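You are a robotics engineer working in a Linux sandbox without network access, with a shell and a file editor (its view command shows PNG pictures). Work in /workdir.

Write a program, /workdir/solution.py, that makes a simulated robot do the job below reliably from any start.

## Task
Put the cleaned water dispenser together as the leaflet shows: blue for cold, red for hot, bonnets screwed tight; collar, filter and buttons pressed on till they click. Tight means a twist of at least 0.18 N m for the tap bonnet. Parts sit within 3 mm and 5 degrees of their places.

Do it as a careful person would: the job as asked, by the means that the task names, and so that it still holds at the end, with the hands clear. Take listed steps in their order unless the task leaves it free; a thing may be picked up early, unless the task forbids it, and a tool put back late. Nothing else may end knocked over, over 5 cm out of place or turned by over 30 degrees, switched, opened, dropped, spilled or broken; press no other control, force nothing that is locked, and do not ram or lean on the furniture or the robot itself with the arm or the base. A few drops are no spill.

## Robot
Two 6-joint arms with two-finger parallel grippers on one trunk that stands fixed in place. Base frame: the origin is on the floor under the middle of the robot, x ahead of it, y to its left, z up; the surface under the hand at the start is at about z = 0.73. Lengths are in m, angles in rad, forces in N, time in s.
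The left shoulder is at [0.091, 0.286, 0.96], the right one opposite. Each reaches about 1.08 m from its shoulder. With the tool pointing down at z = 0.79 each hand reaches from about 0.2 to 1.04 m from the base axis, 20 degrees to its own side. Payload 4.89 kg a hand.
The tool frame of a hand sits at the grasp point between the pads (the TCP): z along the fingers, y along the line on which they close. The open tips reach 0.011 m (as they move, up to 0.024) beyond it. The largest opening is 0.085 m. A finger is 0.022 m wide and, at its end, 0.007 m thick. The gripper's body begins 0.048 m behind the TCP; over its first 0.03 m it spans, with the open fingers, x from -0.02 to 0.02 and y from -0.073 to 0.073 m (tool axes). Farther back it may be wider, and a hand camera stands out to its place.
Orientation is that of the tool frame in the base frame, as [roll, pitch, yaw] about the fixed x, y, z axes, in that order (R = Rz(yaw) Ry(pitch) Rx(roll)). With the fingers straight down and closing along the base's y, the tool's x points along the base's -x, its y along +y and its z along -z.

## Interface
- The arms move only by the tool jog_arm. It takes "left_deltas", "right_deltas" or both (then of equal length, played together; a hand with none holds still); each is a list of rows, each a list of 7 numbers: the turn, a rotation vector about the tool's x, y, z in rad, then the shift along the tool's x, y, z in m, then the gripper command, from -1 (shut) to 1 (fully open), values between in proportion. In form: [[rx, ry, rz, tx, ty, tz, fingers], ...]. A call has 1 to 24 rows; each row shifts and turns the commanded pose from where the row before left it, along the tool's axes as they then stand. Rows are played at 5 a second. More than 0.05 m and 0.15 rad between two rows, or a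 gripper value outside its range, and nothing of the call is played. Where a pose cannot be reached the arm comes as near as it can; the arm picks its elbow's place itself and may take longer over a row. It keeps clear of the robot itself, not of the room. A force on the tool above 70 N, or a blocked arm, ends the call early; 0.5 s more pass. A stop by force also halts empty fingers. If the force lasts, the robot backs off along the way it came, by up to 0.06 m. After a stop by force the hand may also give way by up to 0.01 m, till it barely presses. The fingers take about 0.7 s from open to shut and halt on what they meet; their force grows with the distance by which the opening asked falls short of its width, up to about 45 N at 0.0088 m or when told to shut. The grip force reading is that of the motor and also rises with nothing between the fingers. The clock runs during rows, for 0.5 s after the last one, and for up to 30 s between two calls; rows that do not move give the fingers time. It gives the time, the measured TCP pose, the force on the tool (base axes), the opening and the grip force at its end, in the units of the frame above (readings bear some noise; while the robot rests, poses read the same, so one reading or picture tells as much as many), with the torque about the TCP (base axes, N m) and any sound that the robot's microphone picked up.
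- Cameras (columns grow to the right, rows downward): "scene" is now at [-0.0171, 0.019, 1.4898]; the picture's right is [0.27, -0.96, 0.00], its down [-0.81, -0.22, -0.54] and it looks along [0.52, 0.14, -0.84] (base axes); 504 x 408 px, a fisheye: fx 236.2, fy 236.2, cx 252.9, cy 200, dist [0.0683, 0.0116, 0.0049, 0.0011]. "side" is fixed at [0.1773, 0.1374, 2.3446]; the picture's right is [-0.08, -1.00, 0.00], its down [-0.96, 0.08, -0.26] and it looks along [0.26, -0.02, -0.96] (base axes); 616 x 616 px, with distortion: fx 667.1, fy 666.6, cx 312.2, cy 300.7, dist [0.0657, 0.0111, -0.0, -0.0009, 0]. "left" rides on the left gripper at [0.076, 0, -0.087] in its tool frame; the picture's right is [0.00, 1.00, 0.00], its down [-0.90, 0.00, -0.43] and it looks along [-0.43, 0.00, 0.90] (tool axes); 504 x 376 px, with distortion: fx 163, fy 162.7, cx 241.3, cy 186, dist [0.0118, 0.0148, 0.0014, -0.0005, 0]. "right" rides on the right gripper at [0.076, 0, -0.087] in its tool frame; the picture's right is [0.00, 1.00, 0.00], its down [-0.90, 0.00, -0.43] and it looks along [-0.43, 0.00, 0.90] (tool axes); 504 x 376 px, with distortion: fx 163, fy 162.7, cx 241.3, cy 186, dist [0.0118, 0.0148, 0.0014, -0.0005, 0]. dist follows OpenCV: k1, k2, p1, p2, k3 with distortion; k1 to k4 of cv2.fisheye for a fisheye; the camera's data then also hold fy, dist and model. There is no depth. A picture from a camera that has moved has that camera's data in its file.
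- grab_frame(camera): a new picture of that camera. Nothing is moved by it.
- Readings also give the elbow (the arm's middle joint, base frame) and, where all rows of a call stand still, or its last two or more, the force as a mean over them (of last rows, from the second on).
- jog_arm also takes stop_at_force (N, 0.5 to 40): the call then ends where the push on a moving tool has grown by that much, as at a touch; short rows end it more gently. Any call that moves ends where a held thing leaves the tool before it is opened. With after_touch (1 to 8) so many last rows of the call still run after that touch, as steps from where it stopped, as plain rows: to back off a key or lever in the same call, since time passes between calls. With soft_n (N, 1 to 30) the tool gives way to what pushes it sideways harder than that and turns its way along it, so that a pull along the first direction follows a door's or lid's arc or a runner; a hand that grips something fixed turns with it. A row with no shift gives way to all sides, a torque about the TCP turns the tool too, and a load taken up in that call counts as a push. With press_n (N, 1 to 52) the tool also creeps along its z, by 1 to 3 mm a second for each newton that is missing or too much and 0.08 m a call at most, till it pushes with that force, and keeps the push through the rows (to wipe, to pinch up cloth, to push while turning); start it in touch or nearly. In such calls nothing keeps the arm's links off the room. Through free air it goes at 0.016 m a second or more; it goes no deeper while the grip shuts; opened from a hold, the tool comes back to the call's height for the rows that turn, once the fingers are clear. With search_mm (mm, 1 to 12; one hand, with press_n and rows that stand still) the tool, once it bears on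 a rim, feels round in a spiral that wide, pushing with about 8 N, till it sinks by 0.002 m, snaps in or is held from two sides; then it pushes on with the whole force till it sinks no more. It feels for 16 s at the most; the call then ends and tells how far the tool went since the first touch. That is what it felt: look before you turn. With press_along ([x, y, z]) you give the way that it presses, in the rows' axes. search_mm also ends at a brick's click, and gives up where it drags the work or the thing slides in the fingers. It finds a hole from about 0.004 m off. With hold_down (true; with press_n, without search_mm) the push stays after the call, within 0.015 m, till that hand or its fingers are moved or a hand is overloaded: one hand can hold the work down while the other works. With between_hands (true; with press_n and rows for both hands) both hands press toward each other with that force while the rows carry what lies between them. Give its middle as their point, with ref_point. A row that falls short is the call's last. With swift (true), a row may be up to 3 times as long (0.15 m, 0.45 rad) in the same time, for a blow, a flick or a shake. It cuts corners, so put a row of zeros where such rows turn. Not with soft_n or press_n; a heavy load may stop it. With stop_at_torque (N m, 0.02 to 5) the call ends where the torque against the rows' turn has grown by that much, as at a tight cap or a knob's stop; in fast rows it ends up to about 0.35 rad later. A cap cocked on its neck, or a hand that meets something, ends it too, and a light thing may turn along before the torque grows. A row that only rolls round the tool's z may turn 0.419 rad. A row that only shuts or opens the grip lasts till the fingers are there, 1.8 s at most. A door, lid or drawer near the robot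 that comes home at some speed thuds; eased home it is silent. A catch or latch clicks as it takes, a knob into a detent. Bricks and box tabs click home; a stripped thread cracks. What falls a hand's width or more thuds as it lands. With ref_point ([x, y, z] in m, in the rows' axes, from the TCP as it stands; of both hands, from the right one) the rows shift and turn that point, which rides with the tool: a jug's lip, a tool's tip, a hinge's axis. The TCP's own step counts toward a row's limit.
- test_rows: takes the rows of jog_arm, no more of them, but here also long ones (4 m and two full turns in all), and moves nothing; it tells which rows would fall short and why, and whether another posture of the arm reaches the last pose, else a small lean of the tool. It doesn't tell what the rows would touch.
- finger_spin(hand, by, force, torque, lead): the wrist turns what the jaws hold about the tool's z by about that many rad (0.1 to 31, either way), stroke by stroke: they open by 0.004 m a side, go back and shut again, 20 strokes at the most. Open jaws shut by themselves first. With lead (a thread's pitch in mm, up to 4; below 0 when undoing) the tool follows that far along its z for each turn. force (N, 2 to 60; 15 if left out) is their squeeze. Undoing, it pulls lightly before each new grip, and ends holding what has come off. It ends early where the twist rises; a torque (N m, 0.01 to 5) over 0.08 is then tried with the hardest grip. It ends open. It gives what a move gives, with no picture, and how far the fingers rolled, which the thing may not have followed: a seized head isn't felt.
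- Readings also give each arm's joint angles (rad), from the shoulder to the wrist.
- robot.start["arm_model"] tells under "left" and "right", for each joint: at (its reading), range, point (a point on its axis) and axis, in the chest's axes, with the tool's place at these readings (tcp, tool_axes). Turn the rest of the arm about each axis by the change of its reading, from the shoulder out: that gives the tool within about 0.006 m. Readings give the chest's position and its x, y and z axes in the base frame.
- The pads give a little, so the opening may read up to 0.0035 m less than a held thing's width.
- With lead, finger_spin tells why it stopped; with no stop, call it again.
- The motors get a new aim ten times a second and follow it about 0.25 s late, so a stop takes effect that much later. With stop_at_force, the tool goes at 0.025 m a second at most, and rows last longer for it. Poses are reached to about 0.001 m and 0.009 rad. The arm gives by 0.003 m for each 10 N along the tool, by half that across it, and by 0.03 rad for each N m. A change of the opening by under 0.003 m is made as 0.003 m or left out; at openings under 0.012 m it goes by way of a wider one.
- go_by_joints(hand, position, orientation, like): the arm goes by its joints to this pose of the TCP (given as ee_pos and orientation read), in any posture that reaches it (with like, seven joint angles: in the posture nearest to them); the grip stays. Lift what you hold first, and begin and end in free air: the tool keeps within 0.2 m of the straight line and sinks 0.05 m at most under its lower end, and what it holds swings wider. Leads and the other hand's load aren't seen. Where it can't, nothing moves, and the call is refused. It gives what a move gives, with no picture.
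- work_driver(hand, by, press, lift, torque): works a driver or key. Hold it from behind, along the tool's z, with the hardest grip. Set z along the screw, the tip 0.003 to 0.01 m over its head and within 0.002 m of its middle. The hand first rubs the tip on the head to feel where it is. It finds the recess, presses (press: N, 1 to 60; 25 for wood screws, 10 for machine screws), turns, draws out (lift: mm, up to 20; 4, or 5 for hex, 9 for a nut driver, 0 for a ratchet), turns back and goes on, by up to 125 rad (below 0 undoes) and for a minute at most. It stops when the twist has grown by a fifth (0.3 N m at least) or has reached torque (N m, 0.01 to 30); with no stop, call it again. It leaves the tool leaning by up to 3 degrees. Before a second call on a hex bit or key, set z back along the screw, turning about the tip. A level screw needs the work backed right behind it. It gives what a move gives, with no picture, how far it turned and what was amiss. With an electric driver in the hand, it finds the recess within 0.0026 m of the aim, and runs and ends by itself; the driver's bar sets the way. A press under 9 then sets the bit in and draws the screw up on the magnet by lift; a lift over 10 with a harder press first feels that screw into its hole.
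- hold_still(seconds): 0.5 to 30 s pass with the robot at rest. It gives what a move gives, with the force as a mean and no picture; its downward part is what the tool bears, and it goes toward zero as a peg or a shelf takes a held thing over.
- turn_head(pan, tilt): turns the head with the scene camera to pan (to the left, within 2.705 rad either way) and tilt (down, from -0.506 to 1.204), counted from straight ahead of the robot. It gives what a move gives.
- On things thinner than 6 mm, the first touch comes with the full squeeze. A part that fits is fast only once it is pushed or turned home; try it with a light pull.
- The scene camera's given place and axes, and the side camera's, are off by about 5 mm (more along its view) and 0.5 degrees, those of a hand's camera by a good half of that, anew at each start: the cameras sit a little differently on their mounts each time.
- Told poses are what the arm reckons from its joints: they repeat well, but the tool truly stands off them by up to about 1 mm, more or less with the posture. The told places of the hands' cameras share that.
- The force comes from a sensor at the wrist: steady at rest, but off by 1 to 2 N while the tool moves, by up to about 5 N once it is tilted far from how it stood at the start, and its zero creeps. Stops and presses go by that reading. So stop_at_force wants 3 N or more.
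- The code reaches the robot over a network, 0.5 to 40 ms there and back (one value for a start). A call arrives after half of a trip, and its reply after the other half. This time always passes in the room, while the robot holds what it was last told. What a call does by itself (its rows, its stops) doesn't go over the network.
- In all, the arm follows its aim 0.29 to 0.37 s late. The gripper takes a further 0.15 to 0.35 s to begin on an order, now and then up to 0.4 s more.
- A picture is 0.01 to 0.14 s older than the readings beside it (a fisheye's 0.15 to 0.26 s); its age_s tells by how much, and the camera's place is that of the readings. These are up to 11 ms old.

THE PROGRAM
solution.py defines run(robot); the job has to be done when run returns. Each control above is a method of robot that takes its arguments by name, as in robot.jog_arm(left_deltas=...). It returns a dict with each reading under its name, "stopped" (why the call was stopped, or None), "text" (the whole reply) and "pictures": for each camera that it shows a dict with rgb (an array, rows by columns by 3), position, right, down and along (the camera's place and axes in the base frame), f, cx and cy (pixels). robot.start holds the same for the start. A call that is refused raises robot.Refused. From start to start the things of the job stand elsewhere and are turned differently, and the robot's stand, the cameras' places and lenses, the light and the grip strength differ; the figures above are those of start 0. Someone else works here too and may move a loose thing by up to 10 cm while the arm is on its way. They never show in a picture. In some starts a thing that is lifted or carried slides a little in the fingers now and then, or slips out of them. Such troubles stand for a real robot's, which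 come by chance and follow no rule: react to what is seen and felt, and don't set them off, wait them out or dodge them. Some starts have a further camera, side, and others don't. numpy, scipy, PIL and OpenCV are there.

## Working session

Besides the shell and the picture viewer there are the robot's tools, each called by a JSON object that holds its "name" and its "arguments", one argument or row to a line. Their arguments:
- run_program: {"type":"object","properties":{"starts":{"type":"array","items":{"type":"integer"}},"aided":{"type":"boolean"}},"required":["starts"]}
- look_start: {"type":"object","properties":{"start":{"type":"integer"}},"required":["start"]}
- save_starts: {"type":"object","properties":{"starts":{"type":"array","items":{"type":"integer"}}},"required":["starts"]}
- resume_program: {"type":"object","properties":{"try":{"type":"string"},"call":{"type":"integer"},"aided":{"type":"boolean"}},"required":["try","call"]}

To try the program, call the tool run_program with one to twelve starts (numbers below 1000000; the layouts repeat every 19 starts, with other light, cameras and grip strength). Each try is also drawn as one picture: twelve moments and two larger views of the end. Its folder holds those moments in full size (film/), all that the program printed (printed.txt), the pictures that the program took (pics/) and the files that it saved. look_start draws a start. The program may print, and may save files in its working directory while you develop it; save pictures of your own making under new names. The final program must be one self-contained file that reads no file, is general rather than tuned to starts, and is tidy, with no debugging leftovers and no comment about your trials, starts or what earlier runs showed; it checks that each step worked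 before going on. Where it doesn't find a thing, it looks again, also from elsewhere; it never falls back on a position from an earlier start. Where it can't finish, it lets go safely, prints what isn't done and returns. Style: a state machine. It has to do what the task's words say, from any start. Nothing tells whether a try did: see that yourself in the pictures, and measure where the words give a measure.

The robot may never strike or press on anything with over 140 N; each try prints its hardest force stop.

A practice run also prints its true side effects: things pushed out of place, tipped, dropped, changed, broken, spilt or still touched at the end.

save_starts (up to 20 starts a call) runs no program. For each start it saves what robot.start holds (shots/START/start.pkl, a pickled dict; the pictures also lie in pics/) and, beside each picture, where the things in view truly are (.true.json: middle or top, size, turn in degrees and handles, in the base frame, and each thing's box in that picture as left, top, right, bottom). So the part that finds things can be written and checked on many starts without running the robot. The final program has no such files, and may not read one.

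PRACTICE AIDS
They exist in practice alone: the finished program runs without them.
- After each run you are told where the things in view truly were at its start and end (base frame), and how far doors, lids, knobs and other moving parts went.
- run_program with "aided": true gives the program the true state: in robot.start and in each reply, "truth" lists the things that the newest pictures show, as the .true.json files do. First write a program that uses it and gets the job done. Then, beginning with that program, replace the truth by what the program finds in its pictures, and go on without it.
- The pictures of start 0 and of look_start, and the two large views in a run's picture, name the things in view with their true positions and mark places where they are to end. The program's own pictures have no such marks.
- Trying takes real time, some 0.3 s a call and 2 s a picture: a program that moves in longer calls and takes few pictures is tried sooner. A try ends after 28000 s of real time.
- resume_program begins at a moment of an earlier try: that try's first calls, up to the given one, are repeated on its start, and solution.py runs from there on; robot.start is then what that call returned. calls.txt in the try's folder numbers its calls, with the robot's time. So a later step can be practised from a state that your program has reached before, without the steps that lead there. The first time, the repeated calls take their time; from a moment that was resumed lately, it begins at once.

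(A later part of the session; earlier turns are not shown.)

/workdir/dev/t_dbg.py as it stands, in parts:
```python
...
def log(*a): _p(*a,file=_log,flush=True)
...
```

{"name": "run_program", "arguments": {
  "starts": [114,115,116,117,118,121,122,123,124,127,128,129],
  "aided": true
}}

```text
start 114: the program ran to its end; ended at 1487 s after 847 calls; force stops 0; side effects: none; picture: runs/024_start114/film.png
truly, at the start (base frame, m): tank baffle middle [0.589, 0.503, 0.756], turned -92.0 degrees; tap valve middle [0.462, -0.051, 0.759], turned -124.0 degrees; tap spring middle [0.688, 0.382, 0.742], turned 71.0 degrees; tap valve middle [0.48, 0.249, 0.759], turned 142.0 degrees; tap spring middle [0.615, 0.375, 0.742], turned 70.0 degrees; drip pan middle [0.427, 0.364, 0.742], turned -94.0 degrees; drip grille middle [0.54, -0.372, 0.741], turned 39.0 degrees; bottle collar middle [0.637, -0.22, 0.758], turned -178.0 degrees; air filter middle [0.676, -0.083, 0.743], turned -122.0 degrees; tap bonnet middle [0.784, -0.002, 0.74], turned 23.0 degrees; tap button middle [0.673, 0.274, 0.738], turned 87.0 degrees; tap bonnet middle [0.561, -0.059, 0.74], turned -161.0 degrees; tap button middle [0.47, -0.174, 0.738], turned -146.0 degrees; desk water dispenser middle [0.57, 0.1, 0.837], turned -90.0 degrees
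truly, at the end (base frame, m): tank baffle middle [0.616, 0.1, 0.886], turned -86.0 degrees; tap valve middle [0.47, 0.134, 0.891], turned -120.0 degrees; tap spring middle [0.467, 0.346, 0.737], turned 156.0 degrees; tap valve middle [0.47, 0.065, 0.891], turned 32.0 degrees; tap spring middle [0.469, 0.135, 0.888], turned 70.0 degrees; drip pan middle [0.426, 0.364, 0.742], turned -95.0 degrees; drip grille middle [0.54, -0.372, 0.741], turned 39.0 degrees; bottle collar middle [0.617, 0.1, 0.945], turned -180.0 degrees; air filter middle [0.545, 0.028, 0.948], turned -142.0 degrees; tap bonnet middle [0.784, -0.002, 0.74], turned 23.0 degrees; tap button middle [0.673, 0.274, 0.738], turned 87.0 degrees; tap bonnet middle [0.561, -0.059, 0.74], turned -161.0 degrees; tap button middle [0.47, -0.174, 0.738], turned -146.0 degrees
hot valve: it slipped out of the fingers
cold spring: it slipped out of the fingers
hot spring: no way to take the part
hot spring: no way to take the part
hot spring: the part is not in sight
hot spring: the part is not in sight
hot spring: the part is not in sight
hot spring: no way to take the part
hot spring: no way to take the part
hot spring: no way to take the part
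hot spring: no way to take the part
Not done: hot spring, cold bonnet, hot bonnet, cold button, hot button, drip pan, grille

start 115: the program ran to its end; ended at 1612 s after 754 calls; force stops 0; side effects: none; picture: runs/024_start115/film.png
truly, at the start (base frame, m): tank baffle middle [0.64, 0.402, 0.756], turned -85.0 degrees; tap valve middle [0.716, -0.095, 0.759], turned -179.0 degrees; tap spring middle [0.456, 0.172, 0.742], turned 43.0 degrees; tap valve middle [0.695, 0.291, 0.759], turned 50.0 degrees; tap spring middle [0.503, 0.309, 0.742], turned -146.0 degrees; drip pan middle [0.441, 0.432, 0.742], turned 77.0 degrees; drip grille middle [0.518, -0.363, 0.741], turned 90.0 degrees; bottle collar middle [0.725, -0.255, 0.758], turned -42.0 degrees; air filter middle [0.395, -0.225, 0.743], turned -59.0 degrees; tap bonnet middle [0.587, -0.225, 0.74], turned 149.0 degrees; tap button middle [0.39, 0.201, 0.738], turned -162.0 degrees; tap bonnet middle [0.448, -0.117, 0.74], turned -106.0 degrees; tap button middle [0.698, 0.205, 0.738], turned 22.0 degrees; desk water dispenser middle [0.57, 0.05, 0.837], turned -90.0 degrees
truly, at the end (base frame, m): tank baffle middle [0.615, 0.049, 0.886], turned -78.0 degrees; tap valve middle [0.467, 0.083, 0.891], turned -56.0 degrees; tap spring middle [0.468, 0.013, 0.888], turned 14.0 degrees; tap valve middle [0.468, 0.014, 0.891], turned 90.0 degrees; tap spring middle [0.468, 0.083, 0.888], turned -144.0 degrees; drip pan middle [0.468, 0.047, 0.746], turned -90.0 degrees; drip grille middle [0.467, 0.047, 0.76], turned 90.0 degrees; bottle collar middle [0.615, 0.048, 0.945], turned -38.0 degrees; air filter middle [0.543, -0.024, 0.948], turned -55.0 degrees; tap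 bonnet middle [0.468, 0.083, 0.895], turned 151.0 degrees; tap button middle [0.467, 0.083, 0.919], turned -165.0 degrees; tap bonnet middle [0.468, 0.013, 0.895], turned -92.0 degrees; tap button middle [0.468, 0.014, 0.919], turned 73.0 degrees
cold button: the part is no longer where it was
The dispenser is put together.

start 116: the program ran to its end; ended at 1476 s after 708 calls; force stops 0; side effects: none; picture: runs/024_start116/film.png
truly, at the start (base frame, m): tank baffle middle [0.51, 0.276, 0.756], turned 11.0 degrees; tap valve middle [0.599, -0.203, 0.759], turned -41.0 degrees; tap spring middle [0.285, 0.007, 0.742], turned 79.0 degrees; tap valve middle [0.445, 0.158, 0.759], turned -127.0 degrees; tap spring middle [0.337, 0.126, 0.742], turned 90.0 degrees; drip pan middle [0.361, 0.379, 0.742], turned -180.0 degrees; drip grille middle [0.366, -0.252, 0.741], turned -97.0 degrees; bottle collar middle [0.502, -0.328, 0.758], turned -99.0 degrees; air filter middle [0.268, -0.149, 0.743], turned -13.0 degrees; tap bonnet middle [0.452, -0.154, 0.74], turned 24.0 degrees; tap button middle [0.382, 0.167, 0.738], turned 48.0 degrees; tap bonnet middle [0.354, -0.365, 0.74], turned 23.0 degrees; tap button middle [0.345, -0.134, 0.738], turned 169.0 degrees; desk water dispenser middle [0.47, 0.0, 0.837], turned -90.0 degrees; leaflet middle [0.805, 0.269, 0.863], turned -85.0 degrees
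truly, at the end (base frame, m): tank baffle middle [0.517, -0.001, 0.886], turned 15.0 degrees; tap valve middle [0.369, 0.035, 0.891], turned -42.0 degrees; tap spring middle [0.37, 0.035, 0.888], turned 4.0 degrees; tap valve middle [0.369, -0.036, 0.891], turned -162.0 degrees; tap spring middle [0.369, -0.037, 0.888], turned 104.0 degrees; drip pan middle [0.37, -0.002, 0.746], turned 90.0 degrees; drip grille middle [0.369, -0.003, 0.76], turned 90.0 degrees; bottle collar middle [0.516, 0.0, 0.945], turned -95.0 degrees; air filter middle [0.444, -0.073, 0.948], turned -11.0 degrees; tap bonnet middle [0.369, -0.036, 0.895], turned -90.0 degrees; tap button middle [0.369, 0.035, 0.919], turned 51.0 degrees; tap bonnet middle [0.369, 0.034, 0.895], turned 3.0 degrees; tap button middle [0.369, -0.036, 0.919], turned -163.0 degrees
The dispenser is put together.

start 117: the program ran to its end; ended at 1644 s after 783 calls; force stops 0; side effects: none; picture: runs/024_start117/film.png
truly, at the start (base frame, m): tank baffle middle [0.709, -0.301, 0.756], turned 6.0 degrees; tap valve middle [0.704, -0.2, 0.759], turned -69.0 degrees; tap spring middle [0.888, -0.293, 0.742], turned 136.0 degrees; tap valve middle [0.647, -0.194, 0.759], turned 77.0 degrees; tap spring middle [0.946, -0.217, 0.742], turned -4.0 degrees; drip pan middle [0.841, -0.471, 0.742], turned 109.0 degrees; drip grille middle [0.887, 0.299, 0.741], turned -16.0 degrees; bottle collar middle [0.706, 0.318, 0.758], turned 168.0 degrees; air filter middle [0.643, 0.184, 0.743], turned -124.0 degrees; tap bonnet middle [0.905, 0.158, 0.74], turned -35.0 degrees; tap button middle [0.843, -0.237, 0.738], turned -111.0 degrees; tap bonnet middle [0.806, 0.116, 0.74], turned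 -97.0 degrees; tap button middle [0.86, 0.082, 0.738], turned 117.0 degrees; leaflet middle [0.472, -0.341, 0.863], turned 102.0 degrees; desk water dispenser middle [0.78, -0.05, 0.837], turned 90.0 degrees
truly, at the end (base frame, m): tank baffle middle [0.736, -0.049, 0.886], turned 163.0 degrees; tap valve middle [0.882, -0.086, 0.891], turned 148.0 degrees; tap spring middle [0.881, -0.086, 0.888], turned 23.0 degrees; tap valve middle [0.883, -0.015, 0.891], turned -86.0 degrees; tap spring middle [0.883, -0.014, 0.888], turned -46.0 degrees; drip pan middle [0.882, -0.049, 0.746], turned 90.0 degrees; drip grille middle [0.882, -0.048, 0.76], turned 90.0 degrees; bottle collar middle [0.736, -0.048, 0.945], turned 9.0 degrees; air filter middle [0.809, 0.023, 0.948], turned 76.0 degrees; tap bonnet middle [0.883, -0.015, 0.895], turned 69.0 degrees; tap button middle [0.882, -0.086, 0.919], turned 54.0 degrees; tap bonnet middle [0.882, -0.085, 0.895], turned -37.0 degrees; tap button middle [0.883, -0.015, 0.919], turned -165.0 degrees; leaflet middle [0.472, -0.341, 0.863], turned 102.0 degrees
The dispenser is put together.

start 118: the program ran to its end; ended at 2565 s after 1301 calls; force stops 0; side effects: none; picture: runs/024_start118/film.png
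truly, at the start (base frame, m): tank baffle middle [0.774, -0.162, 0.756], turned 42.0 degrees; tap valve middle [0.889, 0.439, 0.759], turned 113.0 degrees; tap spring middle [0.637, 0.004, 0.742], turned 97.0 degrees; tap valve middle [0.912, -0.16, 0.759], turned -158.0 degrees; tap spring middle [0.995, -0.044, 0.742], turned -156.0 degrees; drip pan middle [0.833, -0.332, 0.742], turned -175.0 degrees; drip grille middle [0.922, 0.292, 0.741], turned 88.0 degrees; bottle collar middle [0.663, 0.491, 0.758], turned -9.0 degrees; air filter middle [1.008, 0.142, 0.743], turned 34.0 degrees; tap bonnet middle [0.71, 0.241, 0.74], turned -129.0 degrees; tap button middle [0.948, -0.028, 0.738], turned -170.0 degrees; tap bonnet middle [0.745, 0.31, 0.74], turned -27.0 degrees; tap button middle [0.543, 0.285, 0.738], turned -26.0 degrees; leaflet middle [0.484, -0.243, 0.863], turned 85.0 degrees; pack of surface wipes middle [0.45, 0.58, 0.756], turned 98.0 degrees; desk water dispenser middle [0.83, 0.1, 0.837], turned 90.0 degrees
truly, at the end (base frame, m): tank baffle middle [0.785, 0.1, 0.886], turned -151.0 degrees; tap valve middle [0.931, 0.065, 0.891], turned 32.0 degrees; tap valve middle [0.932, 0.135, 0.891], turned -172.0 degrees; tap spring middle [0.932, 0.136, 0.888], turned -143.0 degrees; drip pan middle [0.939, 0.098, 0.752], turned -90.0 degrees; drip grille middle [0.922, 0.292, 0.741], turned 88.0 degrees; bottle collar middle [0.784, 0.101, 0.945], turned -160.0 degrees; air filter middle [0.857, 0.172, 0.948], turned 137.0 degrees; tap bonnet middle [0.932, 0.135, 0.895], turned -83.0 degrees; tap button middle [0.931, 0.065, 0.919], turned -165.0 degrees; tap bonnet middle [0.931, 0.065, 0.895], turned 35.0 degrees; tap button middle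 [0.932, 0.135, 0.919], turned 113.0 degrees; leaflet middle [0.484, -0.243, 0.863], turned 85.0 degrees
cold spring: the part is no longer where it was
drip pan: it slipped out of the fingers
drip pan: the part is not in sight
drip pan: the part is not in sight
drip pan: the part is not in sight
drip pan: the part is not in sight
drip pan: the part is not in sight
drip pan: the part is not in sight
drip pan: the part is not in sight
drip pan: the part is not in sight
Not done: drip pan, grille

start 121: the program ran to its end; ended at 1538 s after 782 calls; force stops 0; side effects: none; picture: runs/024_start121/film.png
truly, at the start (base frame, m): tank baffle middle [0.66, 0.293, 0.756], turned 148.0 degrees; tap valve middle [0.426, 0.194, 0.759], turned 152.0 degrees; tap spring middle [0.576, 0.153, 0.742], turned -45.0 degrees; tap valve middle [0.53, 0.404, 0.759], turned 135.0 degrees; tap spring middle [0.441, 0.141, 0.742], turned -76.0 degrees; drip pan middle [0.506, 0.188, 0.742], turned -90.0 degrees; drip grille middle [0.433, -0.216, 0.741], turned 77.0 degrees; bottle collar middle [0.584, -0.24, 0.758], turned -155.0 degrees; tap bonnet middle [0.385, -0.021, 0.74], turned -36.0 degrees; tap button middle [0.394, 0.101, 0.738], turned -153.0 degrees; tap bonnet middle [0.452, -0.419, 0.74], turned -38.0 degrees; tap button middle [0.661, 0.171, 0.738], turned -141.0 degrees; desk water dispenser middle [0.57, 0.0, 0.837], turned -90.0 degrees
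truly, at the end (base frame, m): tank baffle middle [0.617, -0.001, 0.886], turned 151.0 degrees; tap valve middle [0.47, 0.035, 0.891], turned 156.0 degrees; tap spring middle [0.468, -0.036, 0.888], turned -26.0 degrees; tap valve middle [0.469, -0.035, 0.891], turned 135.0 degrees; tap spring middle [0.47, 0.035, 0.888], turned -69.0 degrees; drip pan middle [0.471, -0.001, 0.746], turned 90.0 degrees; drip grille middle [0.471, -0.002, 0.76], turned -90.0 degrees; bottle collar middle [0.617, 0.0, 0.945], turned -147.0 degrees; air filter middle [0.545, -0.072, 0.948], turned -159.0 degrees; tap bonnet middle [0.47, 0.035, 0.895], turned -50.0 degrees; tap button middle [0.47, 0.035, 0.919], turned -154.0 degrees; tap bonnet middle [0.47, -0.035, 0.895], turned -18.0 degrees; tap button middle [0.469, -0.035, 0.919], turned -106.0 degrees
hot spring: the part is no longer where it was
drip pan: it slipped out of the fingers
The dispenser is put together.

start 122: the program ran to its end; ended at 2310 s after 1094 calls; force stops 0; side effects: none; picture: runs/024_start122/film.png
truly, at the start (base frame, m): tank baffle middle [0.635, 0.306, 0.756], turned -86.0 degrees; tap valve middle [0.586, -0.057, 0.759], turned 42.0 degrees; tap valve middle [0.545, 0.361, 0.759], turned 152.0 degrees; tap spring middle [0.497, 0.271, 0.742], turned 110.0 degrees; drip pan middle [0.442, 0.49, 0.742], turned -106.0 degrees; drip grille middle [0.418, -0.148, 0.741], turned -97.0 degrees; bottle collar middle [0.75, -0.183, 0.758], turned -91.0 degrees; air filter middle [0.561, -0.263, 0.743], turned 21.0 degrees; tap bonnet middle [0.593, -0.11, 0.74], turned 174.0 degrees; tap button middle [0.446, 0.281, 0.738], turned -171.0 degrees; tap bonnet middle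 [0.496, -0.197, 0.74], turned -40.0 degrees; tap button middle [0.417, -0.299, 0.738], turned 22.0 degrees; desk water dispenser middle [0.57, 0.1, 0.837], turned -90.0 degrees
truly, at the end (base frame, m): tank baffle middle [0.614, 0.098, 0.886], turned -3.0 degrees; tap valve middle [0.466, 0.135, 0.891], turned -12.0 degrees; tap valve middle [0.466, 0.066, 0.891], turned 155.0 degrees; tap spring middle [0.466, 0.134, 0.888], turned 117.0 degrees; drip pan middle [0.467, 0.099, 0.746], turned -91.0 degrees; drip grille middle [0.468, 0.1, 0.76], turned -91.0 degrees; bottle collar middle [0.613, 0.098, 0.945], turned -88.0 degrees; air filter middle [0.54, 0.027, 0.948], turned 25.0 degrees; tap bonnet middle [0.467, 0.135, 0.895], turned 178.0 degrees; tap button middle [0.466, 0.135, 0.919], turned 71.0 degrees; tap bonnet middle [0.466, 0.065, 0.895], turned -28.0 degrees; tap button middle [0.466, 0.066, 0.919], turned 20.0 degrees
baffle: no way to take the part
hot spring: the part is not in sight
drip pan: it is not seen on its seat
drip pan: it is not seen on its seat
The dispenser is put together.

start 123: the program ran to its end; ended at 2031 s after 915 calls; force stops 0; side effects: none; picture: runs/024_start123/film.png
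truly, at the start (base frame, m): tank baffle middle [0.612, 0.352, 0.756], turned -122.0 degrees; tap valve middle [0.55, -0.278, 0.759], turned -152.0 degrees; tap spring middle [0.482, 0.49, 0.742], turned 16.0 degrees; tap valve middle [0.412, 0.52, 0.759], turned -43.0 degrees; tap spring middle [0.634, 0.244, 0.742], turned -126.0 degrees; drip pan middle [0.413, 0.329, 0.742], turned -80.0 degrees; drip grille middle [0.418, -0.162, 0.741], turned -90.0 degrees; bottle collar middle [0.673, -0.214, 0.758], turned -172.0 degrees; air filter middle [0.693, -0.08, 0.743], turned -175.0 degrees; tap bonnet middle [0.589, -0.072, 0.74], turned -175.0 degrees; tap button middle [0.511, 0.262, 0.738], turned -79.0 degrees; tap bonnet middle [0.479, -0.09, 0.74], turned 9.0 degrees; tap button middle [0.485, -0.18, 0.738], turned 176.0 degrees; leaflet middle [0.832, 0.481, 0.863], turned -94.0 degrees; desk water dispenser middle [0.57, 0.1, 0.837], turned -90.0 degrees
truly, at the end (base frame, m): tank baffle middle [0.615, 0.099, 0.886], turned -124.0 degrees; tap valve middle [0.467, 0.136, 0.891], turned -156.0 degrees; tap spring middle [0.467, 0.135, 0.888], turned 19.0 degrees; tap valve middle [0.466, 0.066, 0.891], turned -60.0 degrees; tap spring middle [0.466, 0.067, 0.888], turned -50.0 degrees; drip pan middle [0.468, 0.101, 0.746], turned 89.0 degrees; drip grille middle [0.468, 0.1, 0.76], turned 89.0 degrees; bottle collar middle [0.614, 0.099, 0.945], turned -169.0 degrees; air filter middle [0.541, 0.028, 0.948], turned 150.0 degrees; tap bonnet middle [0.466, 0.066, 0.895], turned 149.0 degrees; tap button middle [0.467, 0.136, 0.919], turned -49.0 degrees; tap bonnet middle [0.467, 0.136, 0.895], turned 28.0 degrees; tap button middle [0.466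, 0.066, 0.919], turned 177.0 degrees
drip pan: it is not seen on its seat
drip pan: it is not seen on its seat
The dispenser is put together.

start 124: the program ran to its end; ended at 1455 s after 695 calls; force stops 0; side effects: none; picture: runs/024_start124/film.png
truly, at the start (base frame, m): tank baffle middle [0.594, 0.197, 0.756], turned -67.0 degrees; tap valve middle [0.805, -0.178, 0.759], turned -30.0 degrees; tap spring middle [0.32, 0.311, 0.742], turned 68.0 degrees; tap valve middle [0.545, 0.104, 0.759], turned 106.0 degrees; tap spring middle [0.735, 0.051, 0.742], turned 155.0 degrees; drip pan middle [0.444, 0.164, 0.742], turned 128.0 degrees; drip grille middle [0.408, -0.258, 0.741], turned 94.0 degrees; bottle collar middle [0.619, -0.439, 0.758], turned 19.0 degrees; air filter middle [0.639, -0.207, 0.743], turned -34.0 degrees; tap bonnet middle [0.604, -0.282, 0.74], turned 2.0 degrees; tap button middle [0.398, 0.344, 0.738], turned -150.0 degrees; tap bonnet middle [0.456, -0.408, 0.74], turned -52.0 degrees; tap button middle [0.327, -0.131, 0.738], turned 21.0 degrees; desk water dispenser middle [0.52, -0.05, 0.837], turned -90.0 degrees; pack of surface wipes middle [0.9, -0.53, 0.756], turned -82.0 degrees
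truly, at the end (base frame, m): tank baffle middle [0.564, -0.051, 0.886], turned -73.0 degrees; tap valve middle [0.417, -0.015, 0.891], turned -27.0 degrees; tap spring middle [0.416, -0.085, 0.888], turned 73.0 degrees; tap valve middle [0.417, -0.085, 0.891], turned 160.0 degrees; tap spring middle [0.417, -0.015, 0.888], turned -178.0 degrees; drip pan middle [0.418, -0.049, 0.746], turned 90.0 degrees; drip grille middle [0.417, -0.05, 0.76], turned -90.0 degrees; bottle collar middle [0.564, -0.051, 0.945], turned 23.0 degrees; air filter middle [0.492, -0.123, 0.948], turned -85.0 degrees; tap bonnet middle [0.418, -0.015, 0.895], turned 24.0 degrees; tap button middle [0.417, -0.015, 0.919], turned -146.0 degrees; tap bonnet middle [0.417, -0.085, 0.895], turned -41.0 degrees; tap button middle [0.417, -0.085, 0.919], turned 34.0 degrees
hot bonnet: the part is no longer where it was
The dispenser is put together.

start 127: the program ran to its end; ended at 1251 s after 742 calls; force stops 0; side effects: none; picture: runs/024_start127/film.png
truly, at the start (base frame, m): tank baffle middle [0.81, -0.297, 0.756], turned -29.0 degrees; tap valve middle [0.719, 0.245, 0.759], turned -164.0 degrees; tap spring middle [0.925, -0.299, 0.742], turned 134.0 degrees; tap valve middle [0.581, 0.006, 0.759], turned 135.0 degrees; tap spring middle [0.713, -0.294, 0.742], turned -79.0 degrees; drip pan middle [0.807, -0.155, 0.742], turned 157.0 degrees; drip grille middle [0.845, 0.388, 0.741], turned 97.0 degrees; bottle collar middle [0.623, 0.368, 0.758], turned 57.0 degrees; air filter middle [0.602, 0.134, 0.743], turned -136.0 degrees; tap bonnet middle [0.92, 0.253, 0.74], turned -110.0 degrees; tap button middle [0.921, -0.221, 0.738], turned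 129.0 degrees; tap bonnet middle [0.965, 0.086, 0.74], turned 57.0 degrees; tap button middle [0.797, 0.267, 0.738], turned 159.0 degrees; leaflet middle [0.488, -0.239, 0.863], turned 89.0 degrees; pack of surface wipes middle [0.4, 0.53, 0.756], turned 98.0 degrees; desk water dispenser middle [0.78, 0.05, 0.837], turned 90.0 degrees
truly, at the end (base frame, m): tank baffle middle [0.734, 0.05, 0.886], turned 131.0 degrees; tap valve middle [0.882, 0.018, 0.891], turned -30.0 degrees; tap spring middle [0.881, 0.089, 0.888], turned -18.0 degrees; tap valve middle [0.881, 0.088, 0.891], turned -142.0 degrees; tap spring middle [0.881, 0.017, 0.888], turned 94.0 degrees; drip pan middle [0.807, -0.155, 0.742], turned 157.0 degrees; drip grille middle [0.845, 0.388, 0.741], turned 97.0 degrees; bottle collar middle [0.734, 0.051, 0.945], turned -101.0 degrees; air filter middle [0.806, 0.123, 0.948], turned 83.0 degrees; tap bonnet middle [0.882, 0.017, 0.895], turned -104.0 degrees; tap button middle [0.921, -0.221, 0.738], turned 129.0 degrees; tap bonnet middle [0.701, 0.301, 0.74], turned -45.0 degrees; tap button middle [0.797, 0.267, 0.738], turned 159.0 degrees
Not done: hot bonnet, cold button, hot button, drip pan, grille

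start 128: the program ran to its end; ended at 1237 s after 603 calls; force stops 0; side effects: none; picture: runs/024_start128/film.png
truly, at the start (base frame, m): tank baffle middle [0.767, 0.301, 0.756], turned 164.0 degrees; tap valve middle [0.546, 0.076, 0.759], turned -28.0 degrees; tap spring middle [0.857, 0.268, 0.742], turned 135.0 degrees; tap valve middle [0.551, -0.182, 0.759], turned -17.0 degrees; tap spring middle [0.708, 0.186, 0.742], turned -13.0 degrees; drip pan middle [0.579, 0.226, 0.742], turned 105.0 degrees; drip grille middle [0.653, -0.296, 0.741], turned 118.0 degrees; bottle collar middle [0.912, -0.391, 0.758], turned 6.0 degrees; air filter middle [0.798, -0.142, 0.743], turned 88.0 degrees; tap bonnet middle [0.907, -0.135, 0.74], turned 66.0 degrees; tap button middle [0.768, 0.403, 0.738], turned 0.0 degrees; tap bonnet middle [0.671, -0.181, 0.74], turned 144.0 degrees; tap button middle [0.533, -0.022, 0.738], turned 104.0 degrees; desk water dispenser middle [0.72, 0.0, 0.837], turned -90.0 degrees
truly, at the end (base frame, m): tank baffle middle [0.768, 0.0, 0.886], turned 164.0 degrees; tap valve middle [0.619, 0.034, 0.891], turned -45.0 degrees; tap spring middle [0.621, -0.036, 0.888], turned 168.0 degrees; tap valve middle [0.62, -0.036, 0.891], turned -19.0 degrees; drip pan middle [0.62, -0.001, 0.746], turned -89.0 degrees; drip grille middle [0.619, -0.002, 0.76], turned 91.0 degrees; bottle collar middle [0.767, 0.0, 0.945], turned 3.0 degrees; air filter middle [0.695, -0.072, 0.948], turned 18.0 degrees; tap bonnet middle [0.62, -0.036, 0.895], turned 75.0 degrees; tap button middle [0.619, 0.034, 0.919], turned 1.0 degrees; tap bonnet middle [0.62, 0.034, 0.895], turned 134.0 degrees; tap button middle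 [0.62, -0.036, 0.919], turned 64.0 degrees
The dispenser is put together.

start 129: the program ran to its end; ended at 1257 s after 603 calls; force stops 0; side effects: none; picture: runs/024_start129/film.png
truly, at the start (base frame, m): tank baffle middle [0.686, 0.397, 0.756], turned 117.0 degrees; tap valve middle [0.503, -0.234, 0.759], turned 54.0 degrees; tap spring middle [0.613, 0.21, 0.742], turned 92.0 degrees; tap valve middle [0.668, 0.25, 0.759], turned 58.0 degrees; tap spring middle [0.545, 0.157, 0.742], turned -61.0 degrees; drip pan middle [0.477, 0.324, 0.742], turned 110.0 degrees; drip grille middle [0.446, -0.34, 0.741], turned 91.0 degrees; bottle collar middle [0.792, -0.202, 0.758], turned -97.0 degrees; air filter middle [0.443, -0.129, 0.743], turned 154.0 degrees; tap bonnet middle [0.594, -0.317, 0.74], turned -4.0 degrees; tap button middle [0.738, 0.13, 0.738], turned 105.0 degrees; tap bonnet middle [0.446, -0.183, 0.74], turned 75.0 degrees; tap button middle [0.68, -0.345, 0.738], turned 13.0 degrees; desk water dispenser middle [0.62, 0.0, 0.837], turned -90.0 degrees
truly, at the end (base frame, m): tank baffle middle [0.664, -0.001, 0.886], turned 122.0 degrees; tap valve middle [0.515, 0.032, 0.891], turned 59.0 degrees; tap spring middle [0.514, 0.032, 0.888], turned 108.0 degrees; tap valve middle [0.516, -0.038, 0.891], turned 59.0 degrees; tap spring middle [0.516, -0.038, 0.888], turned -41.0 degrees; drip pan middle [0.517, -0.004, 0.746], turned 91.0 degrees; drip grille middle [0.516, -0.005, 0.76], turned -89.0 degrees; bottle collar middle [0.663, 0.0, 0.945], turned -96.0 degrees; air filter middle [0.592, -0.074, 0.948], turned -145.0 degrees; tap bonnet middle [0.515, 0.032, 0.895], turned 0.0 degrees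; tap button middle [0.515, 0.032, 0.919], turned 8.0 degrees; tap bonnet middle [0.517, -0.038, 0.895], turned 82.0 degrees; tap button middle [0.516, -0.038, 0.919], turned 16.0 degrees
The dispenser is put together.
```

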